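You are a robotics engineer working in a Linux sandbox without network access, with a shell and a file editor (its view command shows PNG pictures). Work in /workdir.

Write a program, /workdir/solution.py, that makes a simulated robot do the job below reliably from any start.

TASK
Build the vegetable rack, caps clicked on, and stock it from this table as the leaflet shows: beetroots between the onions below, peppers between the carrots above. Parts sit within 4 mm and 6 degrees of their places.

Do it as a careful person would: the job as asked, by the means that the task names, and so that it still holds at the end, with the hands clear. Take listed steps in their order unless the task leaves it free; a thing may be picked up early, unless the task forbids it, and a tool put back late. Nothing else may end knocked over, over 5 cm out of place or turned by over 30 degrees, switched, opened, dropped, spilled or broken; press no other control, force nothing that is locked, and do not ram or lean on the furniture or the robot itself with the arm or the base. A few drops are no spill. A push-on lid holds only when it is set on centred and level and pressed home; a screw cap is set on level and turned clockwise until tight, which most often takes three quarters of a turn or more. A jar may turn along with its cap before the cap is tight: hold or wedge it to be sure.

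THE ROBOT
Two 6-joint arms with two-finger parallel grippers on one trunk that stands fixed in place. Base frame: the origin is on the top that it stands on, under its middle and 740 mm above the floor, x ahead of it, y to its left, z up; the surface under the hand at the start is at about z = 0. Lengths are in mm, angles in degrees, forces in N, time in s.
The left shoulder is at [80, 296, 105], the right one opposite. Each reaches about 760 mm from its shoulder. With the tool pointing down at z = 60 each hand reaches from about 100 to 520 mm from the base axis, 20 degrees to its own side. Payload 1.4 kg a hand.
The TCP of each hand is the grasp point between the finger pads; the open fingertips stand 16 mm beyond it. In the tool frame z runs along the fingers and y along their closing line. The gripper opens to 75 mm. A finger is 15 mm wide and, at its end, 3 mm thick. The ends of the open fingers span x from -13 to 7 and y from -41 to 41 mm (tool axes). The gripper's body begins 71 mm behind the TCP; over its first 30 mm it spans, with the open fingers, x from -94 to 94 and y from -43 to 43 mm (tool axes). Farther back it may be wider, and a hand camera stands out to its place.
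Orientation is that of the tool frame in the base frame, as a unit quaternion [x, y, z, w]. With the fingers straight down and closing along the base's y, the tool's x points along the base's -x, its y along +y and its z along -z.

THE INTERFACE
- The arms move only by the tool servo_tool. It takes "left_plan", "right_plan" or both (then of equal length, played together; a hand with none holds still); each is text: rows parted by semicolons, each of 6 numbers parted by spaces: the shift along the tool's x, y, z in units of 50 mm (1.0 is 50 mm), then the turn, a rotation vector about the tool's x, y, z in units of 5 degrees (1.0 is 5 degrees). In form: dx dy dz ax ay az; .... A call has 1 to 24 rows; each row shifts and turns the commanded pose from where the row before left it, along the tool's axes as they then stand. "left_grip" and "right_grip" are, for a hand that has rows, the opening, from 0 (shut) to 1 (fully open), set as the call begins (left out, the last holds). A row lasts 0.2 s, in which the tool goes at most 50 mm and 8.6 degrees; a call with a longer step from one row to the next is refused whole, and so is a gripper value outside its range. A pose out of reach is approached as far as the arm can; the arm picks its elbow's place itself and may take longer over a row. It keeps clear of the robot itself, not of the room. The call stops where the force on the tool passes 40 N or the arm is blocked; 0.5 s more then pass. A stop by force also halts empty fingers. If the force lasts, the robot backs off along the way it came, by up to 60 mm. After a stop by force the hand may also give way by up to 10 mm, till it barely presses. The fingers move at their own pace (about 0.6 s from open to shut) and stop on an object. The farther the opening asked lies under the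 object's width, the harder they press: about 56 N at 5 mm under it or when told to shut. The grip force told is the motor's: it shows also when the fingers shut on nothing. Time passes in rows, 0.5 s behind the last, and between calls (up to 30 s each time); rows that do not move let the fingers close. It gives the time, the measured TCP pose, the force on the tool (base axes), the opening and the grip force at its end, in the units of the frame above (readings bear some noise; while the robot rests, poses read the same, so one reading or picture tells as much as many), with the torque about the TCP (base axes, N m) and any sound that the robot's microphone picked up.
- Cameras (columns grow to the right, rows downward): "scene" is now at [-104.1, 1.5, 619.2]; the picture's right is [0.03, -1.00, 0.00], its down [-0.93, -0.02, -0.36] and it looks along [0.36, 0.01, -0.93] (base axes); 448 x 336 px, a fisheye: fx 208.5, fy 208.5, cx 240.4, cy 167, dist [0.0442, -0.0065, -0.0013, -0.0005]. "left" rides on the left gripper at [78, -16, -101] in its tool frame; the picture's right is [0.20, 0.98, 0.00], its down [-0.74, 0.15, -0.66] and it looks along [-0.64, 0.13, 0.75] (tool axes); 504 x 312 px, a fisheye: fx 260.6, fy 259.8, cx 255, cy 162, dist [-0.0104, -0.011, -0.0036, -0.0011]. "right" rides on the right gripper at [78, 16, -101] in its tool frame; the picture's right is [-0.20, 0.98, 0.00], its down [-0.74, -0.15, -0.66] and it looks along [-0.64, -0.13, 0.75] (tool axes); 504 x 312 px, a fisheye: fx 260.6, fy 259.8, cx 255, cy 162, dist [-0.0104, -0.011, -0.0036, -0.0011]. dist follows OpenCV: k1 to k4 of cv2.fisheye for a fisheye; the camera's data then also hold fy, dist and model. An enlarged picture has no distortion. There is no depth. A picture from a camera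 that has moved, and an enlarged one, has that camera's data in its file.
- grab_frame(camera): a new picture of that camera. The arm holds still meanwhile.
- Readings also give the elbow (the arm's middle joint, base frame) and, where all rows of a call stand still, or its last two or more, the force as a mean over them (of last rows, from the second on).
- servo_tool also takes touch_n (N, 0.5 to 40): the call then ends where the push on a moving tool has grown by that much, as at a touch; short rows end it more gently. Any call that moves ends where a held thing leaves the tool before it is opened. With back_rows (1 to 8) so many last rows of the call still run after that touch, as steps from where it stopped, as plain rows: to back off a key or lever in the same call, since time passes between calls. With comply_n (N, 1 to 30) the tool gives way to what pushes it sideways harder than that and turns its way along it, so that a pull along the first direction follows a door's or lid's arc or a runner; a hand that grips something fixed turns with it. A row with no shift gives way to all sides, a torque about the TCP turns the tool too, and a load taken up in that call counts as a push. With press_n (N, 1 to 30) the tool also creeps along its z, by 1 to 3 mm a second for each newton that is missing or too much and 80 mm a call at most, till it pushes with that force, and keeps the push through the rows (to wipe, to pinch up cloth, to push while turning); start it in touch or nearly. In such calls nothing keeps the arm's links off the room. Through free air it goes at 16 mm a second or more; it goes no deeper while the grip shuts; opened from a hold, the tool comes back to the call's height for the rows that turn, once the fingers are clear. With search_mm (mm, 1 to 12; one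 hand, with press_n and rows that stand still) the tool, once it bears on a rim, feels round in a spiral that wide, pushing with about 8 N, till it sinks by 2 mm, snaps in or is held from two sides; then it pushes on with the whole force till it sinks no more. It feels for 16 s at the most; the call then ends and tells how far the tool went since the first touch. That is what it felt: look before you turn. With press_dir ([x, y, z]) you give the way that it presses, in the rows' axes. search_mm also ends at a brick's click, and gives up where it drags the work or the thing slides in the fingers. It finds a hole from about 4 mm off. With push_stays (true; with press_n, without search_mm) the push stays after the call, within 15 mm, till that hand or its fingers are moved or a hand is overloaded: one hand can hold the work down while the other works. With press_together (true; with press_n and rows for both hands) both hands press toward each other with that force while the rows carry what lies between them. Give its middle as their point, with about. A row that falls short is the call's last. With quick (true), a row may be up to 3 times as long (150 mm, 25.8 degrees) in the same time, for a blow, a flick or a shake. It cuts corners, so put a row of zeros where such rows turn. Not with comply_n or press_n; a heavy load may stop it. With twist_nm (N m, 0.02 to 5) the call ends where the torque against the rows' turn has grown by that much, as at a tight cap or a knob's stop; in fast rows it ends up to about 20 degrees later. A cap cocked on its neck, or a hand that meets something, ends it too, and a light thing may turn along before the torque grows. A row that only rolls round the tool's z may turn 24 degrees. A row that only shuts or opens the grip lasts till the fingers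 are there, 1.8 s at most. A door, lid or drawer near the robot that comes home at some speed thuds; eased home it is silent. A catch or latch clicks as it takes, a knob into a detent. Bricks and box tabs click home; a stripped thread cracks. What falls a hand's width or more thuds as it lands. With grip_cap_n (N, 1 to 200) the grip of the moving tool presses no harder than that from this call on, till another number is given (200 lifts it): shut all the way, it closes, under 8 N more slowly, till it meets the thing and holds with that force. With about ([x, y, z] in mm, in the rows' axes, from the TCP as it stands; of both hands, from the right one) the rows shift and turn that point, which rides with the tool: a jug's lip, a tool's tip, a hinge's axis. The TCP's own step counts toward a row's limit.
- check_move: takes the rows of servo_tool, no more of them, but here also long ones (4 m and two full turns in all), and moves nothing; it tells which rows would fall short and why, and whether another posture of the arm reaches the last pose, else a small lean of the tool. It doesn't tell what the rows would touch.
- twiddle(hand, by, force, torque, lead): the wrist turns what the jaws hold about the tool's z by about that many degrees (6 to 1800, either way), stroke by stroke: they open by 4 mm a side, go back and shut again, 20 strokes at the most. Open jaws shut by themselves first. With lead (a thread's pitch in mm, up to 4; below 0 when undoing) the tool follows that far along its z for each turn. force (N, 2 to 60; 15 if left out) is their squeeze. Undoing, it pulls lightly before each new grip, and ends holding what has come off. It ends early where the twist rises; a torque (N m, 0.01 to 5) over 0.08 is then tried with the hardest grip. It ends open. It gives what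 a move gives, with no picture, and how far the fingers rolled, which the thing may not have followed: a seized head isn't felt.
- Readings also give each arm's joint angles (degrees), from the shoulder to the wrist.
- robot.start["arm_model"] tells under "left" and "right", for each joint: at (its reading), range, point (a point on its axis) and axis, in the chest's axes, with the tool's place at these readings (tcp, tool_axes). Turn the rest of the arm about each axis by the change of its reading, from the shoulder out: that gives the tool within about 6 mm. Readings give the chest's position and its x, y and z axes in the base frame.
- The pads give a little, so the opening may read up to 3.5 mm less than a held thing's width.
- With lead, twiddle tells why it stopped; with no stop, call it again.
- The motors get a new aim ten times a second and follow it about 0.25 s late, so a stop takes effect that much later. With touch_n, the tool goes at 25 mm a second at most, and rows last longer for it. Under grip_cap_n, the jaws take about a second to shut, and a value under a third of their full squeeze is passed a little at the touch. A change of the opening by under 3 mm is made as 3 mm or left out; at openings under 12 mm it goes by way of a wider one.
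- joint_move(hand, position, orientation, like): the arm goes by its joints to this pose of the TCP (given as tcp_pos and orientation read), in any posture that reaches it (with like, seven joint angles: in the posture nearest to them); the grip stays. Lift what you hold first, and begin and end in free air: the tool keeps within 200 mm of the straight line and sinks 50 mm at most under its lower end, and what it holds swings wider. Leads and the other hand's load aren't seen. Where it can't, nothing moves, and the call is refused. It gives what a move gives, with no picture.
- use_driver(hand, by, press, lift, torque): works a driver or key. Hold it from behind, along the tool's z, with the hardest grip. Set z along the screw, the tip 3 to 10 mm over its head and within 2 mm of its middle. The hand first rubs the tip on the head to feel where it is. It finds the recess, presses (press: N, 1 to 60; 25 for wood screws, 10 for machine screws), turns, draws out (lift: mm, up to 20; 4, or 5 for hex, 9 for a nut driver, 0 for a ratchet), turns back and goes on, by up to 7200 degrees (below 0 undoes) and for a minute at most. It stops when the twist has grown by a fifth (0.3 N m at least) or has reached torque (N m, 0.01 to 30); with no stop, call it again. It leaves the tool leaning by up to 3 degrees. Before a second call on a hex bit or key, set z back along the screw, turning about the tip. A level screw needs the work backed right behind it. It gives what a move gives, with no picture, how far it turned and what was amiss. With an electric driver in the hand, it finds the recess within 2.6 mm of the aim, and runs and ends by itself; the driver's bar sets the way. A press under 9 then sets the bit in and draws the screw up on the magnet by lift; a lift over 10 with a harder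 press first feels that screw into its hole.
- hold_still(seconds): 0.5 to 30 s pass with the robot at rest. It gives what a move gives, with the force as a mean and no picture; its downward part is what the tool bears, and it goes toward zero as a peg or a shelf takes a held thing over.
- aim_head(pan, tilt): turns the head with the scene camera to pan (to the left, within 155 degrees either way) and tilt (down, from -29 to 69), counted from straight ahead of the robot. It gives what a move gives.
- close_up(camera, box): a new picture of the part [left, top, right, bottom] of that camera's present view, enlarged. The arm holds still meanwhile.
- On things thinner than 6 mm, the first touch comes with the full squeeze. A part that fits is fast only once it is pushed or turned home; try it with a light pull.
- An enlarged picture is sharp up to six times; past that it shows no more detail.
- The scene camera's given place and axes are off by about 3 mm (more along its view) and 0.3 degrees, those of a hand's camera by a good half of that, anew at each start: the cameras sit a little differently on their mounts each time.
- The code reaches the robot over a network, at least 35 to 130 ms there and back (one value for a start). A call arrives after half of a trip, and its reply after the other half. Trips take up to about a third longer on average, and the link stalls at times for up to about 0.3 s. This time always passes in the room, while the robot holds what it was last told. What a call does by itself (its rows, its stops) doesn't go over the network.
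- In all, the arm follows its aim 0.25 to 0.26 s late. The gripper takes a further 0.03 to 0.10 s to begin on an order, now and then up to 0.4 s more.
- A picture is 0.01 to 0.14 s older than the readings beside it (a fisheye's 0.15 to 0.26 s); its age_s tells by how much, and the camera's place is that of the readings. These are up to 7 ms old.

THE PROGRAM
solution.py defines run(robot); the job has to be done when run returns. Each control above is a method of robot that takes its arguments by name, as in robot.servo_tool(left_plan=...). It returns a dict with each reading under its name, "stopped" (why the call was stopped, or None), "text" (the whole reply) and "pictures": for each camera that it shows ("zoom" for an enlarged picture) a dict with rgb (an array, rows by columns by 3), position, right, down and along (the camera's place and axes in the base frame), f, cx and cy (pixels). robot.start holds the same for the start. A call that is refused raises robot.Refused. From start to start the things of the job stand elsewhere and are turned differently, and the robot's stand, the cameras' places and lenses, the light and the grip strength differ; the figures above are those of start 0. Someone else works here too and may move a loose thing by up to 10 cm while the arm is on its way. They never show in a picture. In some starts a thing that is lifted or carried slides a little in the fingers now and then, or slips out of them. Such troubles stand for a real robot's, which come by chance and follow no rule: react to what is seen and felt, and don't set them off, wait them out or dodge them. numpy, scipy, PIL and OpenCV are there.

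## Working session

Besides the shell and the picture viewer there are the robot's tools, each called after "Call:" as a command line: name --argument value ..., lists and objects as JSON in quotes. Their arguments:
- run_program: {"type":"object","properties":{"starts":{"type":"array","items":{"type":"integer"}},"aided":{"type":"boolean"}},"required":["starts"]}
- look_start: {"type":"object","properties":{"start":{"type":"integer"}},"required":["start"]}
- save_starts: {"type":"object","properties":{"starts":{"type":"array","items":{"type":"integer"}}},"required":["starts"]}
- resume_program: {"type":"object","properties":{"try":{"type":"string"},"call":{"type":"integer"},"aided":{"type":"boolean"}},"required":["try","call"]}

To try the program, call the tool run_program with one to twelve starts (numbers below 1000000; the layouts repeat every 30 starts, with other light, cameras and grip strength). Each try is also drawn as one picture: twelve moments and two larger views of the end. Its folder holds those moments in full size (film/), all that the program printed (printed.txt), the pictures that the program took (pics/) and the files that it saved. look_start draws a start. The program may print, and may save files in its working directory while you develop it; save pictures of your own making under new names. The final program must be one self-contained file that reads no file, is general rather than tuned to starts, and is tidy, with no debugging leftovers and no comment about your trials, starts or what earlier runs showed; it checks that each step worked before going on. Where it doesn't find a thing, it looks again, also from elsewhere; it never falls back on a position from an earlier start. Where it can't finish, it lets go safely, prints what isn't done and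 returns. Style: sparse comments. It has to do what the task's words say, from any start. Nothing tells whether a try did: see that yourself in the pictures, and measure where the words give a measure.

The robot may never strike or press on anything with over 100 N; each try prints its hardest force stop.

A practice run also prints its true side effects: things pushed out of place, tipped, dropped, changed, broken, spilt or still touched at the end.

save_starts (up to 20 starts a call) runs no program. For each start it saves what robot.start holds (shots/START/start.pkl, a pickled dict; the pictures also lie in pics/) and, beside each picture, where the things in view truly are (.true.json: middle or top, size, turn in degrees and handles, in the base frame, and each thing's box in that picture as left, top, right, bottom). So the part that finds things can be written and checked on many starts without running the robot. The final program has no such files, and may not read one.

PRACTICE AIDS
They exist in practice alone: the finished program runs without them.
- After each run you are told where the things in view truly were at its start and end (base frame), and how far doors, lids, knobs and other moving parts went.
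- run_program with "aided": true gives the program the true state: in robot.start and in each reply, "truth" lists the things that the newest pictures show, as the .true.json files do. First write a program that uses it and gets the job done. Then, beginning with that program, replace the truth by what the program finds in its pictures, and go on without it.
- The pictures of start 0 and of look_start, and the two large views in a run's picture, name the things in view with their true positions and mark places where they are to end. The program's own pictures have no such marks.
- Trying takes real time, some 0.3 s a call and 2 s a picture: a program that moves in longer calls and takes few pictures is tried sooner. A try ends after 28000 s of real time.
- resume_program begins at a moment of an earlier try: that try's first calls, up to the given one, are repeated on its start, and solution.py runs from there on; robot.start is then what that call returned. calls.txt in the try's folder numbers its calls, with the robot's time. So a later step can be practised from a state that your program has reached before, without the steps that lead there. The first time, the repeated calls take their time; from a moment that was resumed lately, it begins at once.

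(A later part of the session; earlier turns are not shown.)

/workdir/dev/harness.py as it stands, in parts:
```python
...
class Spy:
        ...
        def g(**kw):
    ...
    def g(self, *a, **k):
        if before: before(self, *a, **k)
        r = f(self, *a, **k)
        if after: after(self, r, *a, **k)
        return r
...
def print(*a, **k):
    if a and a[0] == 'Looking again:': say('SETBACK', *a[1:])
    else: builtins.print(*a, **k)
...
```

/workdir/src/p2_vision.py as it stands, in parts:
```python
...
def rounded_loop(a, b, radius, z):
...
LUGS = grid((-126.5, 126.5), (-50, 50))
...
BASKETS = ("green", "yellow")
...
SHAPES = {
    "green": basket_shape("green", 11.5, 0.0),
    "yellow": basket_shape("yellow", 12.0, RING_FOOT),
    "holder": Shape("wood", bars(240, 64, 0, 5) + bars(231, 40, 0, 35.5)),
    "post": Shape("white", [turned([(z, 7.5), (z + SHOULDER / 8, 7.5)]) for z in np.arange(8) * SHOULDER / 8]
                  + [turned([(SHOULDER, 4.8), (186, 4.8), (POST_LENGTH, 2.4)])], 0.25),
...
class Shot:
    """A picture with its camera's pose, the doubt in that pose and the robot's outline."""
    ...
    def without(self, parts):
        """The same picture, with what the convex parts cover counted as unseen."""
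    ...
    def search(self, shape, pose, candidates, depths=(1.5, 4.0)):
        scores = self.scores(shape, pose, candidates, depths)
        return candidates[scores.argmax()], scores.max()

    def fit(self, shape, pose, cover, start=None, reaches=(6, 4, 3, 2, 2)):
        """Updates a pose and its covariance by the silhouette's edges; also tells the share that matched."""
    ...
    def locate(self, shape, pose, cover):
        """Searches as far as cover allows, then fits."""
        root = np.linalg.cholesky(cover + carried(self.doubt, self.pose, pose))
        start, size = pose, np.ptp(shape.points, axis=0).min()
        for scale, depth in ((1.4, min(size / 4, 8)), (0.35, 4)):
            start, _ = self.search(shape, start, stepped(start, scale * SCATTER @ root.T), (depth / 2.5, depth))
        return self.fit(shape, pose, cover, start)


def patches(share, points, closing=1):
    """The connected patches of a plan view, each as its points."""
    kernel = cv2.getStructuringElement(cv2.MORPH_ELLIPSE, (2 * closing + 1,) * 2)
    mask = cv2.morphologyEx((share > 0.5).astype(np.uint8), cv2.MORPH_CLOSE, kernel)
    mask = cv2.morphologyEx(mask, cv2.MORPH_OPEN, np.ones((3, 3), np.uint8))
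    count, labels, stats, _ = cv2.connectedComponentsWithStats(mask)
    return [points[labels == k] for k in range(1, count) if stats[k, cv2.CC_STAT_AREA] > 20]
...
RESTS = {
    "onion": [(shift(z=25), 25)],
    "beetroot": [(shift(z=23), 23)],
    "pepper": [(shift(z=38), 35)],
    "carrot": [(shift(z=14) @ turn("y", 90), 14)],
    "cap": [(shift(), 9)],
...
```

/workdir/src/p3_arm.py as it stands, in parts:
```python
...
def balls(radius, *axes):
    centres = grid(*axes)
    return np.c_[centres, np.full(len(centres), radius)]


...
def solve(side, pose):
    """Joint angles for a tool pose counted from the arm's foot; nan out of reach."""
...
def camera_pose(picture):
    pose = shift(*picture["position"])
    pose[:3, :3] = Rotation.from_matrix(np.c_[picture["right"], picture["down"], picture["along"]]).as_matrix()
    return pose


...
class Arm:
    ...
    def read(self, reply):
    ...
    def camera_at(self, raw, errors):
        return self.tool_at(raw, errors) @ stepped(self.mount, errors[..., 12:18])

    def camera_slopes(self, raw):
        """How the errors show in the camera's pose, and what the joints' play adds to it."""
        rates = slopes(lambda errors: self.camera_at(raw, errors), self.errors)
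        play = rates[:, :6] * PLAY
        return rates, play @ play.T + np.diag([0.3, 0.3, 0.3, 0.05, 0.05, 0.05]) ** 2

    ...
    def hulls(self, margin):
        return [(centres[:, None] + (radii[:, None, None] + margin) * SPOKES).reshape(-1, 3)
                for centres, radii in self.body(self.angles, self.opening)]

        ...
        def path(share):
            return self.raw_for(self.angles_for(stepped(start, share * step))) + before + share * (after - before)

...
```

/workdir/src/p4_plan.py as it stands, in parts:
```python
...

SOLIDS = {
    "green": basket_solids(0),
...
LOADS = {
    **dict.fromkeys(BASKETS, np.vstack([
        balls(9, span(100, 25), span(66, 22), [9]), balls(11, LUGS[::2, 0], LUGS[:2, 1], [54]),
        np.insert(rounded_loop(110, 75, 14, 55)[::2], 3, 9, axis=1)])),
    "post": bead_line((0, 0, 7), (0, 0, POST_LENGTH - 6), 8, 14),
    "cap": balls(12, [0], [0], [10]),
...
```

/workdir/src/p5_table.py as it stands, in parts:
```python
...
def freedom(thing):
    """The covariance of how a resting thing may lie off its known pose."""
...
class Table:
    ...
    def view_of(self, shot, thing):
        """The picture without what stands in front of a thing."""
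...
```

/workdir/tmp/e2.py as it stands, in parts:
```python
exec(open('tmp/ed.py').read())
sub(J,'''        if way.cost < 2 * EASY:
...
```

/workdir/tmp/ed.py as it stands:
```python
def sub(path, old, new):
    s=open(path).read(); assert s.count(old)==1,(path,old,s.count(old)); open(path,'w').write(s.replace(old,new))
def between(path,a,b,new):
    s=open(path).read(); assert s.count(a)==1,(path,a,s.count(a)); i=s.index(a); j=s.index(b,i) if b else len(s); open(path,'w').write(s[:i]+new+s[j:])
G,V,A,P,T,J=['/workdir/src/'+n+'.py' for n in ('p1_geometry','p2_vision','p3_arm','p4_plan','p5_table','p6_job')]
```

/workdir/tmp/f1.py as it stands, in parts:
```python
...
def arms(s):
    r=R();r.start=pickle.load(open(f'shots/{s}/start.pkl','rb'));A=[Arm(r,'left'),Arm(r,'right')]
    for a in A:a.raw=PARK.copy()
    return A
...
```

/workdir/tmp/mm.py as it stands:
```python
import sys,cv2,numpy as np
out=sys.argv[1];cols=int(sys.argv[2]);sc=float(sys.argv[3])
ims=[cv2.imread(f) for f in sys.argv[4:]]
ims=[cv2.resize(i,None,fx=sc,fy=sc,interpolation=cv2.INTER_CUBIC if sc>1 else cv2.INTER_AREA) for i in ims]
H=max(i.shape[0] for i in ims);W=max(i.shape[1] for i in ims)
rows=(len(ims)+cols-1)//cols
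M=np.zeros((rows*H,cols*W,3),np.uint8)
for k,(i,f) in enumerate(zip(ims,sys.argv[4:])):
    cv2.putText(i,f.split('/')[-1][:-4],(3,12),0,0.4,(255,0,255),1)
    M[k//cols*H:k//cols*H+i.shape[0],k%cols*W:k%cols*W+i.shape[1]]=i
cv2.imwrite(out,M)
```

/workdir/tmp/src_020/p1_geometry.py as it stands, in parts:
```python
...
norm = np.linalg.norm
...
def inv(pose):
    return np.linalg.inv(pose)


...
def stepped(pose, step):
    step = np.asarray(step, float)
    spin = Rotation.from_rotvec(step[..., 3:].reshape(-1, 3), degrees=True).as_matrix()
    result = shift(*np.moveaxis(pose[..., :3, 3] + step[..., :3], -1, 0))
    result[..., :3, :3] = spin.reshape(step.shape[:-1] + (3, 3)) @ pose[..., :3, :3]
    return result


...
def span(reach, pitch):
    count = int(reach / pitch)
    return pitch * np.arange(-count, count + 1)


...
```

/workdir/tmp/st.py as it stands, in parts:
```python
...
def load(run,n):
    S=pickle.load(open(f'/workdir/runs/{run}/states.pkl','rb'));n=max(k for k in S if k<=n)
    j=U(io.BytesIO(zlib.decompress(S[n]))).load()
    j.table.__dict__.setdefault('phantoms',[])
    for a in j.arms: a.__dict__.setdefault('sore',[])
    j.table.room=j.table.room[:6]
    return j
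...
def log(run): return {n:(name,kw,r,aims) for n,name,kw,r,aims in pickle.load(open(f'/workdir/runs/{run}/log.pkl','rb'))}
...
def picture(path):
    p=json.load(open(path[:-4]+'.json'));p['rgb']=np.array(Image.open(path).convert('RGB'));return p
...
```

View /workdir/tmp/a.png

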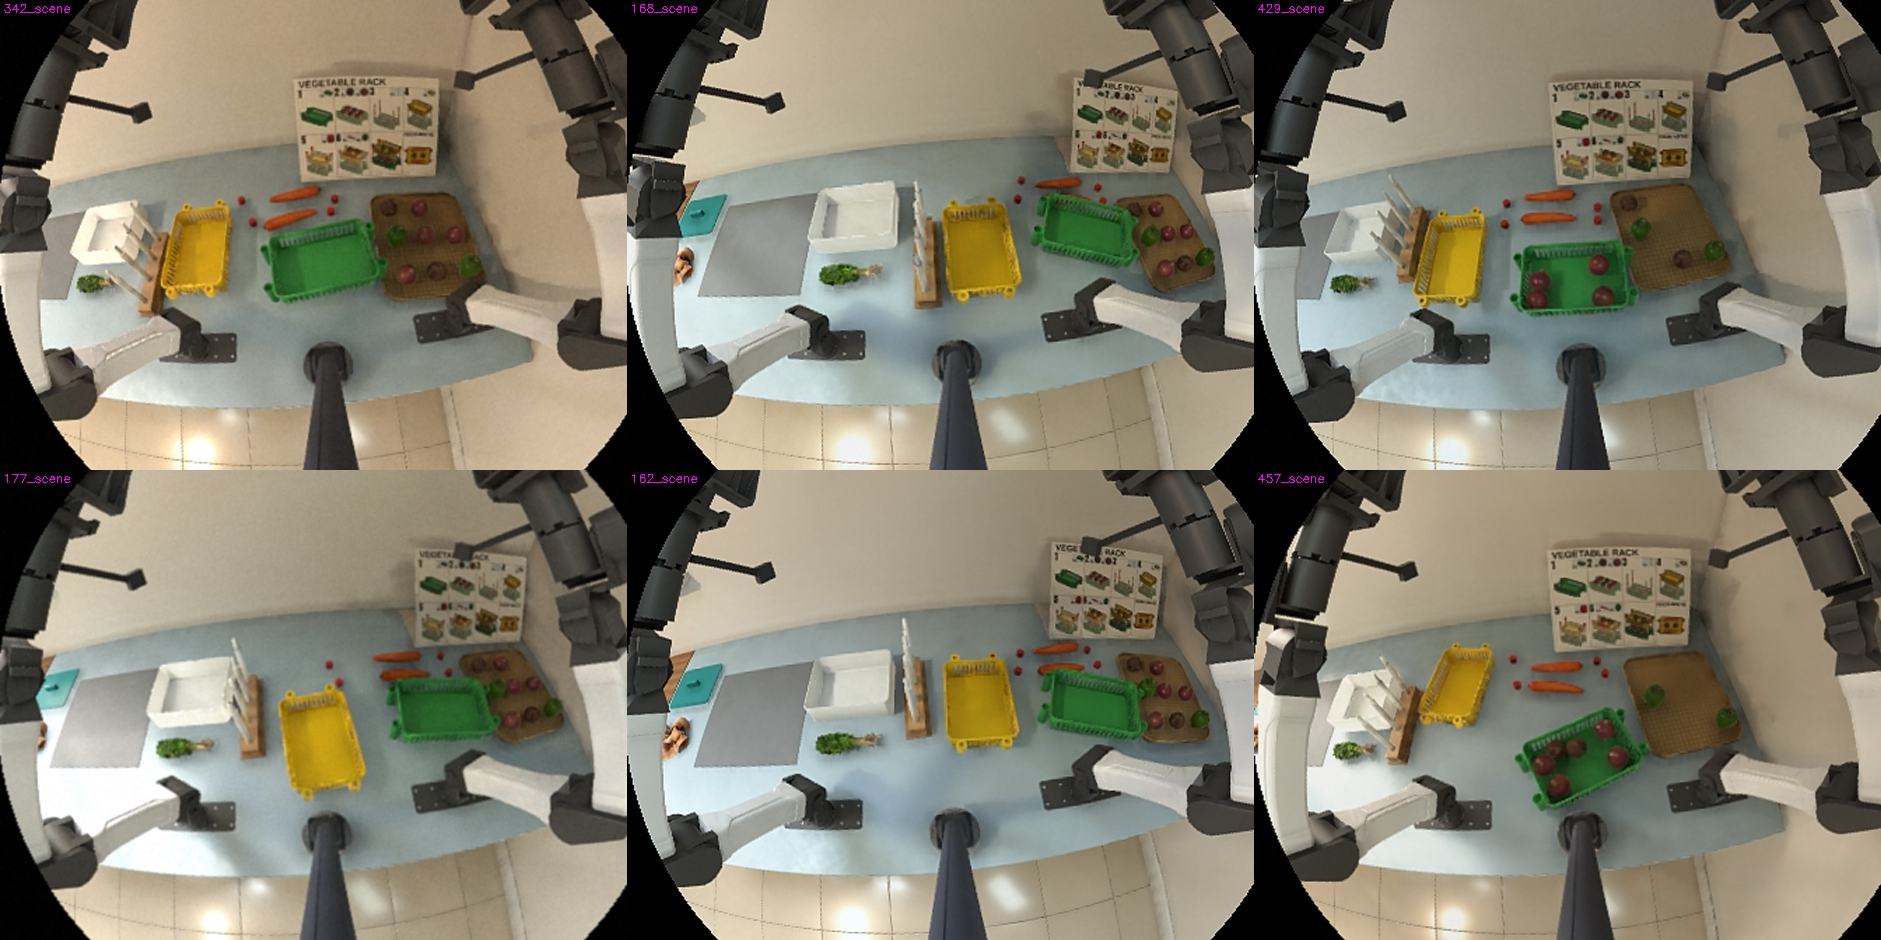

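```bash
cd /workdir && cat > tmp/e3.py <<'EOF'
exec(open('tmp/ed.py').read())
sub(P,'''    **dict.fromkeys(BASKETS, np.vstack([
        balls(9, span(100, 25), span(66, 22), [9]), balls(11, LUGS[::2, 0], LUGS[:2, 1], [54]),
        np.insert(rounded_loop(110, 75, 14, 55)[::2], 3, 9, axis=1)])),
''','''    "green": basket_load((11, 32, 54)),
    "yellow": basket_load((54,)),
''')
sub(P,'''SOLIDS = {''','''def basket_load(lug_heights):
    return np.vstack([balls(9, span(100, 25), span(66, 22), [9]), balls(11, LUGS[::2, 0], LUGS[:2, 1], lug_heights),
                      np.insert(rounded_loop(110, 75, 14, 55)[::2], 3, 9, axis=1)])


SOLIDS = {''')
EOF
python3 tmp/e3.py; grep -E "TAKE.*(carrot|green)|PLACED (carrot|green)|SETB|MEND car|NUDGE|insist|gauge.*t9[0-9]\.[0-9]\) grip" runs/030_start157/log.txt | cut -c1-230 | tail -22; echo; grep -E "TAKE|PLACED|SETB|MEND|SLIP" runs/030_start155/log.txt | cut -c1-200 | tail -16;  grep -E "\]    (onion|beetroot)" runs/030_start155/log.txt | tail -6 | cut -c1-170
```

```text
[70 122s] TAKE left green (165.4 -11.0 0.1 h93.6 t0.0) -> (192.5 35.8 0.0 h93.6 t0.0) SPOT cost 0.0 0.0 pitch 84 84 [87 21 96 62 95  1] [ 82  12 109  59  95  -5]
[99 176s] PLACED green (192.8 32.7 0.0 h93.2 t0.0) local LOOSE misfit -1.00 TRUE ([193.0, 33.0, 31.0], array([ 0.2,  0.3, -0. ]), -86.0, 0)
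[130 238s] SETBACK simulated slip
[409 635s] TAKE left carrot (345.8 -0.6 14.0 h73.1 t90.0) -> (340.0 30.0 14.0 h-90.0 t90.0) SPOT cost 0.7 8.7 pitch 90 90 [ 38  30  91  60  90 113] [ 49  40  74  67  89 -38]
[434 698s] PLACED carrot (340.0 31.9 14.0 h-46.0 t90.0) local LOOSE misfit -1.00 TRUE ([340.0, 31.0, 14.0], array([-0. , -0.9,  0. ]), 90.0, 9)
[829 1250s] TAKE right carrot (340.9 29.3 14.0 h-90.1 t90.0) -> (143.4 29.5 145.1 h-170.9 t90.0) slot cost 3.4 7.9 pitch 62 62 [ 40  34  84  62  61 -49] [ 66   2  96  70  64 -25]
[832 1263s] TAKE right carrot (338.4 16.2 14.1 h96.0 t90.1) -> (143.4 29.5 145.1 h-170.9 t90.0) slot cost 3.3 7.8 pitch 62 62 [ 39  33  86  63  61 -53] [ 66   2  96  70  64 -25]
[859 1303s] PLACED carrot (143.9 44.9 145.2 h-80.6 t90.0) local [-0.1 -1.3 15.3] misfit 3.84 TRUE (array([ 0. , -2.2, 19.4]), 91.0, 10)
[873 1312s] MEND carrot [-0.1 -1.6 18.3] misfit 4.58 0 TRUE (array([ 0. , -2.2, 19.4]), 91.0, 10)
[873 1312s] MEND carrot [-0.1 -1.6 18.3] misfit 4.58 1 TRUE (array([ 0. , -2.2, 19.4]), 91.0, 10)
[873 1312s] MEND carrot [-0.1 -1.6 18.3] misfit 4.58 2 TRUE (array([ 0. , -2.2, 19.4]), 91.0, 10)
[873 1312s] MEND carrot [-0.1 -1.6 18.3] misfit 4.58 3 TRUE (array([ 0. , -2.2, 19.4]), 91.0, 10)
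[873 1312s] MEND carrot [-0.1 -1.6 18.3] misfit 4.58 4 TRUE (array([ 0. , -2.2, 19.4]), 91.0, 10)
[873 1312s] MEND carrot [-0.1 -1.6 18.3] misfit 4.58 5 TRUE (array([ 0. , -2.2, 19.4]), 91.0, 10)
[873 1312s] MEND carrot [-0.1 -1.6 18.3] misfit 4.58 6 TRUE (array([ 0. , -2.2, 19.4]), 91.0, 10)
[873 1312s] TAKE right carrot (470.6 -10.1 14.0 h-101.8 t90.0) -> (241.7 35.3 145.0 h-111.8 t90.0) slot cost 2.0 4.2 pitch 71 71 [ 42  38  77  48  98 -41] [ 72  13  83  70 102 -26]
[889 1349s]    gauge (246.5 31.4 202.3 h70.7 t91.0) grip moved [ 0.8 -3.1  1.2 -0.1  0.  -0.4] TRUE ([248.0, 32.0, 203.0], array([1.5, 0.6, 0.7]), 92.0, 9) (array([ 0.6,  0.9, -0.5]),)
[899 1363s] PLACED carrot (241.6 35.6 145.5 h-85.8 t89.8) local [ 0.  -0.3  0.5] misfit 0.16 TRUE (array([ 0. , -0.1, -0.5]), 93.0, 10)

[293 472s] MEND onion [ -9.  -11.6   0.1] misfit 3.78 6 TRUE (array([-11.3, -11.8,   0. ]), -166.0, 21)
[293 472s] MEND onion [10.7  5.8 -0. ] misfit 3.13 1 TRUE (array([10.8,  6.6,  0. ]), -89.0, 17)
[293 472s] MEND onion [10.7  5.8 -0. ] misfit 3.13 2 TRUE (array([10.8,  6.6,  0. ]), -89.0, 17)
[293 472s] MEND onion [10.7  5.8 -0. ] misfit 3.13 3 TRUE (array([10.8,  6.6,  0. ]), -89.0, 17)
[293 472s] MEND onion [10.7  5.8 -0. ] misfit 3.13 4 TRUE (array([10.8,  6.6,  0. ]), -89.0, 17)
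[293 472s] MEND onion [10.7  5.8 -0. ] misfit 3.13 5 TRUE (array([10.8,  6.6,  0. ]), -89.0, 17)
[293 472s] MEND onion [10.7  5.8 -0. ] misfit 3.13 6 TRUE (array([10.8,  6.6,  0. ]), -89.0, 17)
[293 472s] TAKE right beetroot (422.3 -203.4 27.0 h0.0 t0.0) -> (204.9 -2.4 27.0 h101.5 t0.0) slot cost 1.9 3.2 pitch 72 72 [ 18  17 108  37  88 -63] [ 69   9 117  37  96 -35]
[319 528s] PLACED beetroot (205.3 -2.7 27.0 h0.0 t0.0) local [-0.5 -0.3 -0. ] misfit 0.13 TRUE (array([-1.8,  0.2,  0. ]), 176.0, 0)
[319 528s] SETBACK no way to move a beetroot
[337 538s] SETBACK no way to move a beetroot
[353 538s] SETBACK no way to move a beetroot
[369 538s] SETBACK no way to move a beetroot
[385 538s] SETBACK no way to move a beetroot
[401 538s] SETBACK no way to move a beetroot
[417 538s] SETBACK no way to move a beetroot
[433 538s]    onion (246.3 -74.7 29.0 h0.1 t0.5) 0.98 placed [ -9.5 -12.    0.1] misfit 3.92 TRUE (array([-11.3, -11.8,   0. ]), -166.0, 21)
[433 538s]    onion (115.0 41.6 29.0 h0.1 t0.1) 0.94 placed [ 0.8 -0.6  0. ] misfit 0.35 TRUE (array([ 2. , -0.6,  0. ]), 137.0, 16)
[433 538s]    onion (167.6 73.5 29.0 h-0.0 t0.2) 0.93 placed [11.2  6.8 -0. ] misfit 3.38 TRUE (array([11.2,  7.5,  0. ]), -91.0, 17)
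[433 538s]    onion (169.6 -95.2 29.0 h0.1 t0.1) 0.92 placed [-0.4 -1.1  0. ] misfit 0.40 TRUE (array([ 0.3, -0.3,  0. ]), 147.0, 16)
[433 538s]    beetroot (205.0 -3.9 27.0 h0.0 t0.1) 0.89 placed [-1.4  0.5  0. ] misfit 0.38 TRUE (array([-1.8,  0.2,  0. ]), 176.0, 0)
[433 538s]    beetroot (205.0 43.8 27.0 h0.0 t0.0) 0.79
```

```bash
cd /workdir && sed -n '/^\[829 1250s\] TAKE/,/PLACED/p' runs/030_start157/log.txt | grep -E "carrot|gauge|fingers" | cut -c1-220; python3 tmp/mm.py tmp/a.png 3 0.75 $(ls runs/030_start157/f8[3-6]*_carrot.jpg | head -6)
```

```text
[829 1250s] TAKE right carrot (340.9 29.3 14.0 h-90.1 t90.0) -> (143.4 29.5 145.1 h-170.9 t90.0) slot cost 3.4 7.9 pitch 62 62 [ 40  34  84  62  61 -49] [ 66   2  96  70  64 -25]
[832 1263s]    fit carrot cam504 m0.71 (338.4 16.2 14.1 h96.0 t90.1) moved [-0.5 12.9  0.1  0.1  0.  -2.4] sd [1.4 2.3 0.4 0.3 0.3 0.3]
[832 1263s]    recheck carrot (338.4 16.2 14.1 h96.0 t90.1) ([340.0, 31.0, 14.0], array([ 1.6, 14.8, -0.1]), 90.0, 9)
[832 1263s] TAKE right carrot (338.4 16.2 14.1 h96.0 t90.1) -> (143.4 29.5 145.1 h-170.9 t90.0) slot cost 3.3 7.8 pitch 62 62 [ 39  33  86  63  61 -53] [ 66   2  96  70  64 -25]
[834 1267s]    fit carrot cam504 m0.65 (339.5 11.8 14.1 h107.7 t90.0) moved [-0.1 11.1  0.1  0.   0.  -1.6] sd [1.4 2.3 0.4 0.3 0.3 0.3]
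[834 1267s]    recheck carrot (339.5 11.8 14.1 h107.7 t90.0) ([340.0, 31.0, 14.0], array([ 0.5, 19.2, -0.1]), 90.0, 9)
[838 1274s]    fingers 0 -> 30.0 18.1
[846 1286s]    fit carrot cam504 m0.02 (146.9 29.7 190.4 h-104.7 t89.5) moved [ 0.1  0.  -0.   0.  -0.   0. ] sd [0.8 1.1 1.2 1.1 0.6 0.7]
[847 1286s]    fit carrot cam448 m0.20 (148.5 30.0 191.6 h108.8 t90.7) moved [ 0.6  0.7  1.2  1.3  0.1 -0.8] sd [0.6 1.1 1.  0.8 0.6 0.4]
[847 1286s]    gauge (147.8 29.2 190.4 h-102.7 t89.4) grip moved [ 1.  -0.4 -0.1 -0.1 -0.  -0.2] TRUE ([148.0, 49.0, 191.0], array([ 0.2, 19.8,  0.6]), 90.0, 10) (array([ 0.6,  0.5, -0. ]),)
[857 1300s]    fingers 39.5 -> 39.9 0.0
[859 1303s]    fit carrot cam504 m0.93 (143.9 44.9 145.2 h-80.6 t90.0) moved [ 0.8 15.8  0.1 -0.  -0.  -2.4] sd [1.3 1.4 0.4 0.3 0.3 0.3]
[859 1303s]    recheck carrot (143.9 44.9 145.2 h-80.6 t90.0) ([143.0, 49.0, 145.0], array([-0.9,  4.1, -0.2]), 91.0, 10)
[859 1303s] PLACED carrot (143.9 44.9 145.2 h-80.6 t90.0) local [-0.1 -1.3 15.3] misfit 3.84 TRUE (array([ 0. , -2.2, 19.4]), 91.0, 10)
```

View /workdir/tmp/a.png

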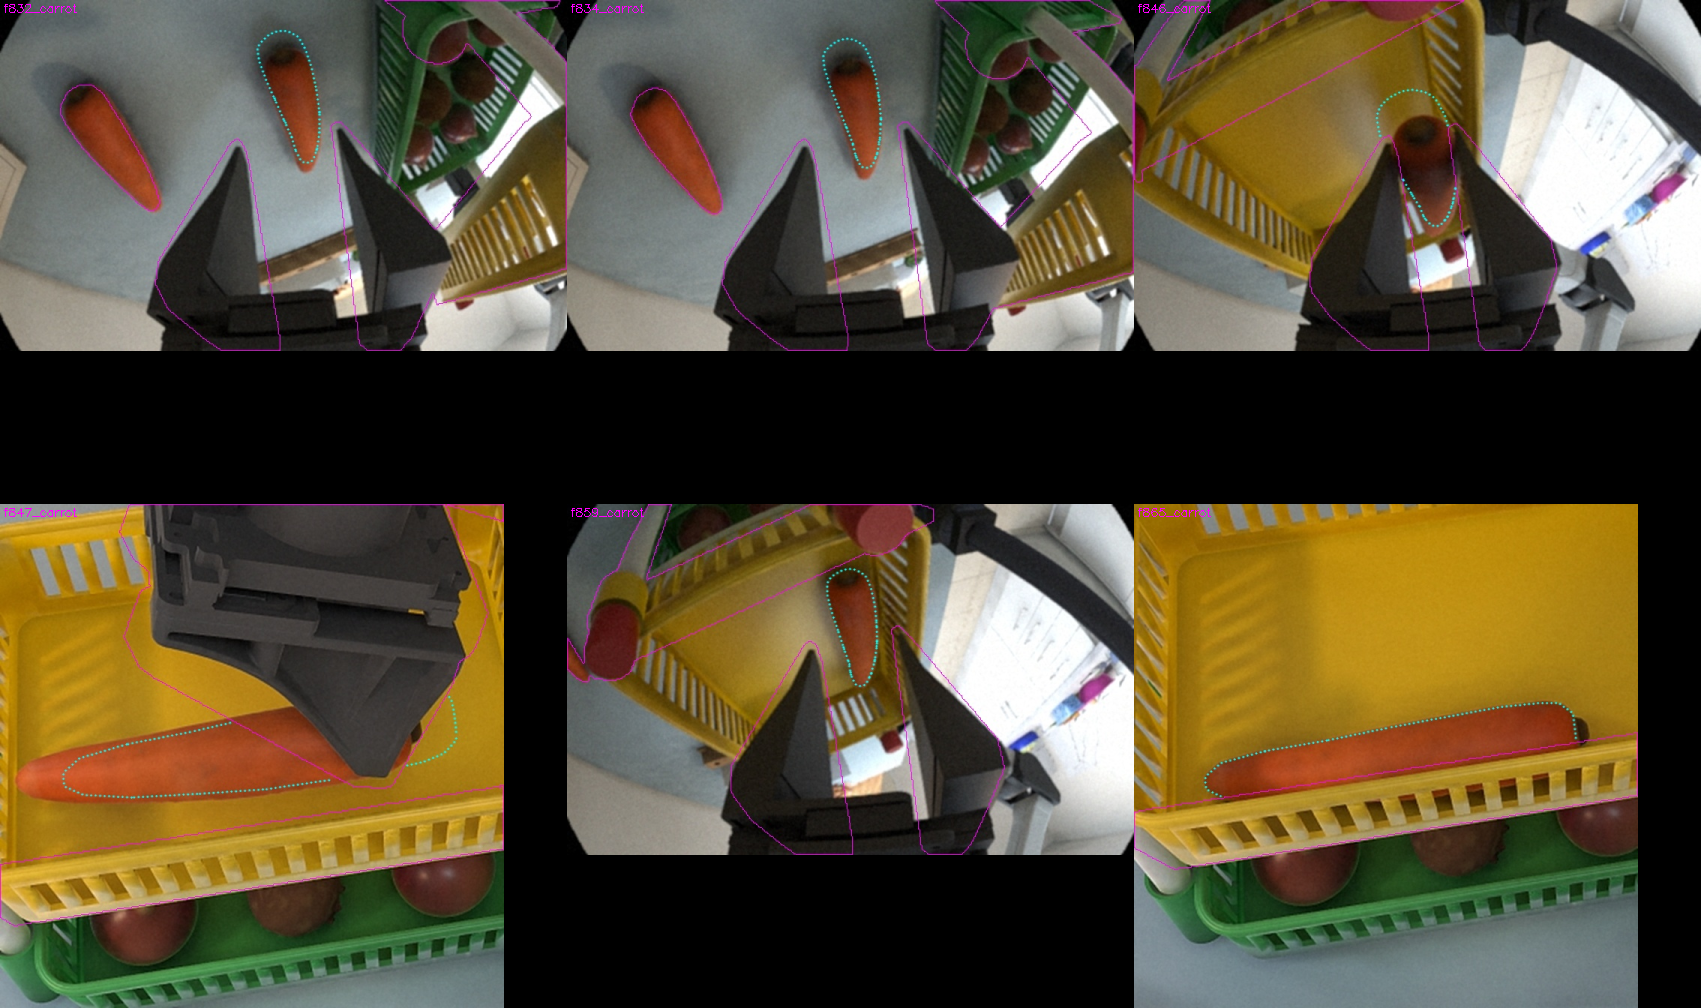

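```bash
cd /workdir && cat > tmp/gs.py <<'EOF'
import re,glob,sys,numpy as np,collections
num=lambda s:np.array([float(x) for x in re.findall(r'-?\d+\.?\d*',s)])
rows=collections.defaultdict(list)
for pat in sys.argv[1:]:
  for f in sorted(glob.glob('runs/%s/log.txt'%pat)):
    L=open(f).read().split('\n')
    for i,l in enumerate(L):
        if '   gauge (' in l:
            fits=[re.search(r'fit (\w+) cam(\d+) m([\d.]+)',x) for x in L[i-3:i]]
            if not all(fits): continue
            m=re.search(r'TRUE \(\[.*?\], array\((\[.*?\])\).*?\) \(array\((\[.*?\])\)',l)
            e=(num(m[1])-num(m[2])) if m else np.full(3,np.nan)
            rows[fits[0][1]].append((f.split('/')[1],l.split()[0],float(fits[0][3]),float(fits[2][3]),e))
for k,R in rows.items():
    h=np.array([r[2] for r in R]);s=np.array([r[3] for r in R]);e=np.array([np.linalg.norm(r[4][:2]) for r in R])
    print(k,len(R),'hand',np.percentile(h,[1,5,25,50]).round(2),'head',np.percentile(s,[5,25,50,75]).round(2),'err',np.nanpercentile(e,[50,90,99]).round(1),'both low',int(((h<.6)&(s<.6)).sum()))
    for r in sorted([r for r in R if 4<np.linalg.norm(r[4][:2])<40],key=lambda r:-np.linalg.norm(r[4][:2]))[:5]: print('    ',*r)
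EOF
python3 tmp/gs.py '025_*' '026_*' '028_*' '030_start15[023579]' '030_start161'
```

```text
onion 214 hand [0.65 0.71 0.84 0.94] head [0.   0.   0.   0.76] err [1.3 2.2 3.4] both low 0
     026_start143 [82 0.73 0.0 [-3.  -3.9  2.3]
beetroot 102 hand [0.77 0.83 0.9  0.93] head [0.   0.   0.   0.67] err [0.9 1.9 2.9] both low 0
carrot 145 hand [0.13 0.28 0.54 0.78] head [0.51 0.92 0.98 1.  ] err [1.1 2.2 6.3] both low 2
     030_start157 [847 0.02 0.2 [-0.4 19.3  0.6]
     028_start131 [873 1.0 0.75 [ 1.8 -6.4 -3.8]
     028_start133 [875 0.38 0.0 [  5.1  -3.  -14.8]
post 437 hand [0.88 0.93 0.96 0.97] head [0.84 0.99 1.   1.  ] err [1.5 3.5 5.2] both low 0
     028_start123 [522 0.97 0.8 [ 5.2 -2.9  6.7]
     025_start96 [308 0.97 0.84 [ 5.7 -0.8  6.2]
     026_start126 [324 0.96 0.84 [ 5.6 -0.2  4.1]
     030_start152 [645 0.95 0.88 [ 3.8 -3.6  4.6]
     026_start118 [323 0.97 1.0 [-4.3  2.9  6.2]
yellow 122 hand [0.01 0.79 0.87 0.92] head [0.68 0.85 0.91 0.96] err [  0.6   1.5 261.8] both low 3
     025_start95 [634 0.65 0.68 [-1.3 13.3 -0.8]
     025_start95 [610 0.62 0.65 [-2.  13.2 -0.7]
cap 356 hand [0.37 0.43 0.6  0.63] head [0. 0. 0. 0.] err [  2.1 253.3 313.1] both low 78
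pepper 119 hand [0.38 0.46 0.62 0.68] head [0.34 0.64 0.73 0.8 ] err [1.3 2.4 3.2] both low 5
green 8 hand [0.83 0.84 0.9  0.94] head [0.53 0.74 0.86 0.88] err [0.9 1.5 1.6] both low 0
```

```bash
cd /workdir && cat > tmp/e4.py <<'EOF'
exec(open('tmp/ed.py').read())
sub(V,'''        return self.fit(shape, pose, cover, start)

''','''        return self.fit(shape, pose, cover, start)

    def relocate(self, shape, pose, cover, wider):
        """Locates a thing, and as far off as a wider covariance allows if it fits much better there."""
        near = self.locate(shape, pose, cover)
        far = near if near[2] > 0.85 else self.locate(shape, pose, wider)
        return far if far[2] > max(near[2] + 0.12, 0.7) else near

''')
EOF
python3 tmp/e4.py
cat > tmp/rl.py <<'EOF'
exec(open('tmp/st.py').read())
import re,os,collections,time
def pics(run):
    L=log(run);calls=[n for n in sorted(L) if L[n][0] in('grab_frame','close_up')]
    files=sorted(glob.glob(f'/workdir/runs/{run}/pics/*.png'),key=lambda f:int(os.path.basename(f).split('_')[0]))
    files=[f for f in files if not os.path.basename(f).startswith('000')]
    assert len(files)==len(calls),(len(files),len(calls))
    return dict(zip(calls,files)),L
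def handshot(arm,p,opening):
    arm.opening=opening
    arm.raw = solve(arm.side, inv(arm.nominal_foot) @ camera_pose(p) @ inv(arm.mount))
    rates, noise = arm.camera_slopes(arm.raw)
    return Shot(p, arm.camera_at(arm.raw, arm.errors), noise + rates @ arm.error_cover @ rates.T).without(arm.hulls(1.5)[-2:])
num=lambda s:np.array([float(x) for x in re.findall(r'-?\d+\.?\d*',s)])
def cases(run):
    P,L=pics(run);lines=open(f'/workdir/runs/{run}/log.txt').read().split('\n');take=None
    for l in lines:
        m=re.match(r'\[(\d+) \d+s\] TAKE (\w+) (\w+) \((.*?) h',l)
        if m: take=m
        r=re.match(r'\[(\d+) \d+s\]    recheck (\w+) \((.*?) h.*?\) \((\[.*?\])',l)
        if r and take and r[2] in RESTS:
            t,take=take,None;n=int(r[1])
            if L[n][1].get('camera')!=t[2]: continue
            j=load(run,int(t[1]));T=j.table;arm=j.arms[t[2]=='right'];arm.held=None
            th=min([x for x in T.things if x.kind==t[3]],key=lambda x:norm(x.place-num(t[4])),default=None)
            if th is None or th.base: continue
            k=max(c for c in L if c<n and L[c][0]=='servo_tool')
            yield j,arm,th,handshot(arm,picture(P[n]),L[k][2][arm.name+'_opening']),num(r[4]),num(r[3]),n
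if __name__=='__main__':
  rng=np.random.default_rng(0);S=collections.defaultdict(list)
  for run in RUNS if 'RUNS' in globals() else os.environ['RUNS'].split():
    for j,arm,th,shot,true,was,n in cases(run):
        T=j.table;p0=th.pose
        if norm((true-th.place)[:2])>40: continue
        for r in (0,rng.uniform(8,20),rng.uniform(20,35)):
            a=rng.uniform(0,7);th.pose=stepped(p0,(r*np.cos(a),r*np.sin(a),0,0,0,rng.uniform(-10,10)*(r>0)*(th.kind=='carrot')))
            v=T.view_of(shot,th);c=freedom(th);g=np.diag([3.2,3.2,1,1,1,2])
            pose,_,m=v.relocate(SHAPES[th.kind],th.pose,c,g@c@g);e=norm((pose[:3,3]-true)[:2])
            S[th.kind,int(r>0)+int(r>20)].append((e,m))
            if e>7 and m>0.45: print(run,n,th.kind,'r%.0f err %.1f m %.2f (run had %.1f)'%(r,e,m,norm((was-true)[:2])))
  for k in sorted(S):
    a=np.array(S[k]);ok=a[:,1]>0.45;print(k,len(a),'found %.2f'%ok.mean(),'err',np.percentile(a[ok,0],[50,90,100]),'m',np.percentile(a[:,1],[5,50]).round(2))
EOF
export OMP_NUM_THREADS=1; (RUNS="030_start157 028_start131 028_start124 028_start133" python3 tmp/rl.py > tmp/o1.txt 2>&1 & RUNS="028_start144 028_start135 028_start1 030_start152" python3 tmp/rl.py > tmp/o2.txt 2>&1; wait); tail -40 tmp/o1.txt; tail -40 tmp/o2.txt
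```

```text
028_start133 154 onion r0 err 13.4 m 1.00 (run had 13.4)
028_start133 154 onion r20 err 13.0 m 1.00 (run had 13.4)
028_start133 154 onion r22 err 15.3 m 1.00 (run had 13.4)
028_start133 178 onion r0 err 11.6 m 0.96 (run had 11.6)
028_start133 178 onion r9 err 10.7 m 0.96 (run had 11.6)
028_start133 178 onion r25 err 9.0 m 0.96 (run had 11.6)
028_start133 263 beetroot r0 err 11.8 m 1.00 (run had 11.8)
028_start133 263 beetroot r18 err 11.1 m 1.00 (run had 11.8)
028_start133 263 beetroot r32 err 10.6 m 1.00 (run had 11.8)
028_start133 285 beetroot r0 err 11.0 m 0.90 (run had 11.0)
028_start133 285 beetroot r16 err 11.3 m 0.90 (run had 11.0)
028_start133 285 beetroot r34 err 13.5 m 0.88 (run had 11.0)
028_start133 374 carrot r0 err 10.0 m 1.00 (run had 9.9)
028_start133 374 carrot r10 err 9.3 m 1.00 (run had 9.9)
028_start133 374 carrot r34 err 8.3 m 0.91 (run had 9.9)
028_start133 804 carrot r0 err 7.2 m 0.67 (run had 7.2)
028_start133 859 carrot r0 err 10.0 m 0.98 (run had 10.0)
028_start133 859 carrot r17 err 11.2 m 0.97 (run had 10.0)
028_start133 859 carrot r33 err 10.0 m 0.97 (run had 10.0)
028_start133 902 pepper r0 err 12.6 m 0.77 (run had 12.7)
028_start133 902 pepper r15 err 11.2 m 0.79 (run had 12.7)
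028_start133 902 pepper r28 err 15.1 m 0.74 (run had 12.7)
028_start133 931 pepper r0 err 8.3 m 0.82 (run had 8.3)
028_start133 931 pepper r16 err 10.0 m 0.82 (run had 8.3)
028_start133 931 pepper r29 err 10.1 m 0.81 (run had 8.3)
('beetroot', 0) 8 found 1.00 err [ 2.4 11.3 11.8] m [0.8 0.9]
('beetroot', 1) 8 found 1.00 err [ 3.5 11.1 11.3] m [0.8 0.9]
('beetroot', 2) 8 found 1.00 err [ 3.6 11.5 13.5] m [0.8 0.9]
('cap', 0) 8 found 1.00 err [2.2 4.3 4.7] m [1. 1.]
('cap', 1) 8 found 1.00 err [2.8 5.  6. ] m [1. 1.]
('cap', 2) 8 found 1.00 err [5.2 7.5 8.8] m [1. 1.]
('carrot', 0) 14 found 1.00 err [ 4.3  9.1 10. ] m [0.7 1. ]
('carrot', 1) 14 found 1.00 err [ 3.9  8.2 11.2] m [0.7 1. ]
('carrot', 2) 14 found 1.00 err [ 5.4 11.5 32.8] m [0.6 0.9]
('onion', 0) 17 found 1.00 err [ 3.4 12.2 13.4] m [1. 1.]
('onion', 1) 17 found 1.00 err [ 6.5 13.4 15.3] m [1. 1.]
('onion', 2) 17 found 1.00 err [ 8.3 15.2 25. ] m [1. 1.]
('pepper', 0) 8 found 1.00 err [ 3.2  9.6 12.6] m [0.7 0.8]
('pepper', 1) 8 found 1.00 err [ 3.9 10.3 11.2] m [0.7 0.7]
('pepper', 2) 8 found 1.00 err [ 5.1 11.6 15.1] m [0.7 0.7]
030_start152 474 beetroot r18 err 7.6 m 0.90 (run had 9.1)
030_start152 474 beetroot r29 err 12.3 m 0.85 (run had 9.1)
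030_start152 499 beetroot r0 err 7.6 m 0.94 (run had 7.6)
030_start152 499 beetroot r22 err 9.7 m 0.96 (run had 7.6)
030_start152 622 carrot r0 err 7.7 m 0.94 (run had 18.1)
030_start152 622 carrot r9 err 7.7 m 0.94 (run had 18.1)
030_start152 622 carrot r25 err 7.8 m 0.94 (run had 18.1)
030_start152 887 cap r0 err 8.4 m 1.00 (run had 8.4)
030_start152 887 cap r18 err 9.7 m 1.00 (run had 8.4)
030_start152 887 cap r32 err 8.7 m 1.00 (run had 8.4)
030_start152 997 carrot r0 err 7.7 m 0.94 (run had 7.7)
030_start152 997 carrot r16 err 8.7 m 0.95 (run had 7.7)
030_start152 997 carrot r34 err 9.0 m 0.95 (run had 7.7)
030_start152 1027 carrot r0 err 8.7 m 1.00 (run had 18.3)
030_start152 1029 carrot r0 err 8.5 m 1.00 (run had 11.1)
030_start152 1029 carrot r10 err 10.5 m 1.00 (run had 11.1)
030_start152 1029 carrot r29 err 10.4 m 1.00 (run had 11.1)
030_start152 1031 carrot r0 err 11.4 m 1.00 (run had 11.4)
030_start152 1031 carrot r17 err 12.7 m 1.00 (run had 11.4)
030_start152 1031 carrot r33 err 12.8 m 1.00 (run had 11.4)
030_start152 1173 pepper r0 err 7.2 m 0.81 (run had 7.2)
030_start152 1173 pepper r16 err 7.8 m 0.82 (run had 7.2)
030_start152 1197 pepper r0 err 8.1 m 0.79 (run had 8.1)
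030_start152 1197 pepper r16 err 11.4 m 0.79 (run had 8.1)
030_start152 1197 pepper r23 err 11.3 m 0.77 (run had 8.1)
('beetroot', 0) 8 found 1.00 err [5.6 8.  9.1] m [0.9 1. ]
('beetroot', 1) 8 found 1.00 err [4.8 6.7 7.6] m [0.9 1. ]
('beetroot', 2) 8 found 1.00 err [ 5.7 10.4 12.3] m [0.9 1. ]
('cap', 0) 8 found 1.00 err [3.4 7.3 8.4] m [1. 1.]
('cap', 1) 8 found 1.00 err [2.8 7.5 9.7] m [1. 1.]
('cap', 2) 8 found 1.00 err [4.8 8.9 9.4] m [1. 1.]
('carrot', 0) 14 found 1.00 err [ 6.7  8.6 11.4] m [0.9 1. ]
('carrot', 1) 14 found 1.00 err [ 5.7 10.  12.7] m [0.8 1. ]
('carrot', 2) 14 found 0.93 err [ 7.8 12.3 13.6] m [0.7 1. ]
('onion', 0) 17 found 1.00 err [ 6.1  9.8 11.1] m [1. 1.]
('onion', 1) 17 found 1.00 err [ 7.7 12.3 14.6] m [1. 1.]
('onion', 2) 17 found 1.00 err [ 6.4 18.9 30. ] m [0.9 1. ]
('pepper', 0) 9 found 1.00 err [4.7 7.4 8.1] m [0.6 0.7]
('pepper', 1) 9 found 1.00 err [ 5.2  8.5 11.4] m [0.6 0.7]
('pepper', 2) 9 found 1.00 err [ 4.9  8.7 11.3] m [0.6 0.7]
```

```bash
cd /workdir && grep carrot tmp/o1.txt | grep -v 028_start133 | head; awk '/^\[85[0-9] .*TAKE/,/PLACED/' runs/028_start133/log.txt | grep -E "TAKE|carrot|gauge|fingers|slide" | cut -c1-200 | head -20; python3 tmp/mm.py tmp/a.png 3 0.7 $(ls runs/028_start133/f8[5-8]*_carrot.jpg | head -3)
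```

```text
030_start157 834 carrot r35 err 32.8 m 0.59 (run had 19.2)
028_start131 852 carrot r23 err 7.4 m 1.00 (run had 7.9)
028_start124 686 carrot r27 err 12.1 m 0.89 (run had 4.0)
028_start124 740 carrot r25 err 7.5 m 0.98 (run had 4.9)
('carrot', 0) 14 found 1.00 err [ 4.3  9.1 10. ] m [0.7 1. ]
('carrot', 1) 14 found 1.00 err [ 3.9  8.2 11.2] m [0.7 1. ]
('carrot', 2) 14 found 1.00 err [ 5.4 11.5 32.8] m [0.6 0.9]
[854 1342s] TAKE right carrot (474.1 -249.3 14.0 h-97.6 t90.0) -> (316.2 -275.0 145.8 h171.4 t90.1) slot cost 1.5 3.2 pitch 73 74 [ 12  26 100  38  95 -73] [ 12 -14 113  65  93 -81]
[859 1352s]    fit carrot cam504 m0.98 (475.2 -250.7 13.9 h-98.1 t89.8) moved [ 1.1 -1.4 -0.1 -0.2  0.   0.3] sd [1.2 1.5 0.4 0.3 0.3 0.3]
[859 1352s]    recheck carrot (475.2 -250.7 13.9 h-98.1 t89.8) ([484.0, -246.0, 14.0], array([8.8, 4.7, 0.1]), 83.0, 9)
[860 1355s]    slide z48 err [-3.2  0.3  3.6 -0.1 -0.3  0.1] F [-4.2  0.3  1.9] open 45.6
[861 1356s]    slide z26 err [-1.8  0.6  5.1 -0.1 -0.2  0.1] F [-0.3  1.2  1.6] open 45.6
[865 1362s]    fingers 0 -> 29.4 17.4
[866 1364s]    slide z60 err [-2.   1.2  0.3  0.   0.3  0.2] F [-3.3 -0.2 -3.6] open 29.4 part [-2.1  1.2  0.2]
[874 1375s]    fit carrot cam504 m0.38 (310.3 -273.6 189.4 h-152.4 t89.3) moved [-0.5  0.1 -0.2 -0.8  0.   0.6] sd [0.6 0.7 1.  1.1 0.6 0.6]
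[875 1375s]    fit carrot cam448 m0.00 (310.7 -273.9 190.9 h172.7 t90.2) moved [0. 0. 0. 0. 0. 0.] sd [0.9 1.2 1.2 1.2 0.6 0.7]
[875 1375s]    gauge (310.7 -273.9 190.9 h172.7 t90.2) grip moved [ 0.1 -0.5  1.8  0.1 -0.2 -0.2] TRUE ([323.0, -274.0, 174.0], array([ 12.3,  -0.1, -16.9]), 87.0, 20) (array([ 7.2,  2.9, -2.1]),)
[876 1379s]    slide z172 err [-2.  -1.   4.6 -0.2 -0.3 -0.1] F [3.4 1.6 3.7] open 26.0 part [-1.8 -1.1  4.6]
[877 1381s]    slide z162 err [ 0.6  0.4  5.2 -0.1 -0.7  0. ] F [ 1.4 -0.3  3.4] open 26.0 part [0.7 0.3 5.2]
[883 1388s]    slide z156 err [ 2.5 -0.4  8.7 -0.1 -1.5 -0.1] F [ 0.7 -0.1  8.5] open 26.0 part [ 2.8 -0.5  8.8]
[885 1390s]    fingers 35.5 -> 36.1 0.0
[886 1393s]    slide z227 err [-1.4  2.  -6.2 -0.3  2.1  0.2] F [ 2.5 -2.8  2. ] open 36.1
[887 1393s]    fit carrot cam504 m0.95 (314.4 -275.2 146.0 h-85.3 t89.8) moved [-3.1 -0.2 -0.1 -0.2 -0.  -1.5] sd [1.  1.1 0.4 0.3 0.3 0.3]
[887 1393s]    recheck carrot (314.4 -275.2 146.0 h-85.3 t89.8) ([322.0, -273.0, 144.0], array([ 7.6,  2.2, -2. ]), 89.0, 10)
[887 1393s] PLACED carrot (314.4 -275.2 146.0 h-85.3 t89.8) local [-0.2  0.3 -0.7] misfit 0.27 TRUE (array([ 0. ,  1. , -1.9]), 89.0, 10)
```

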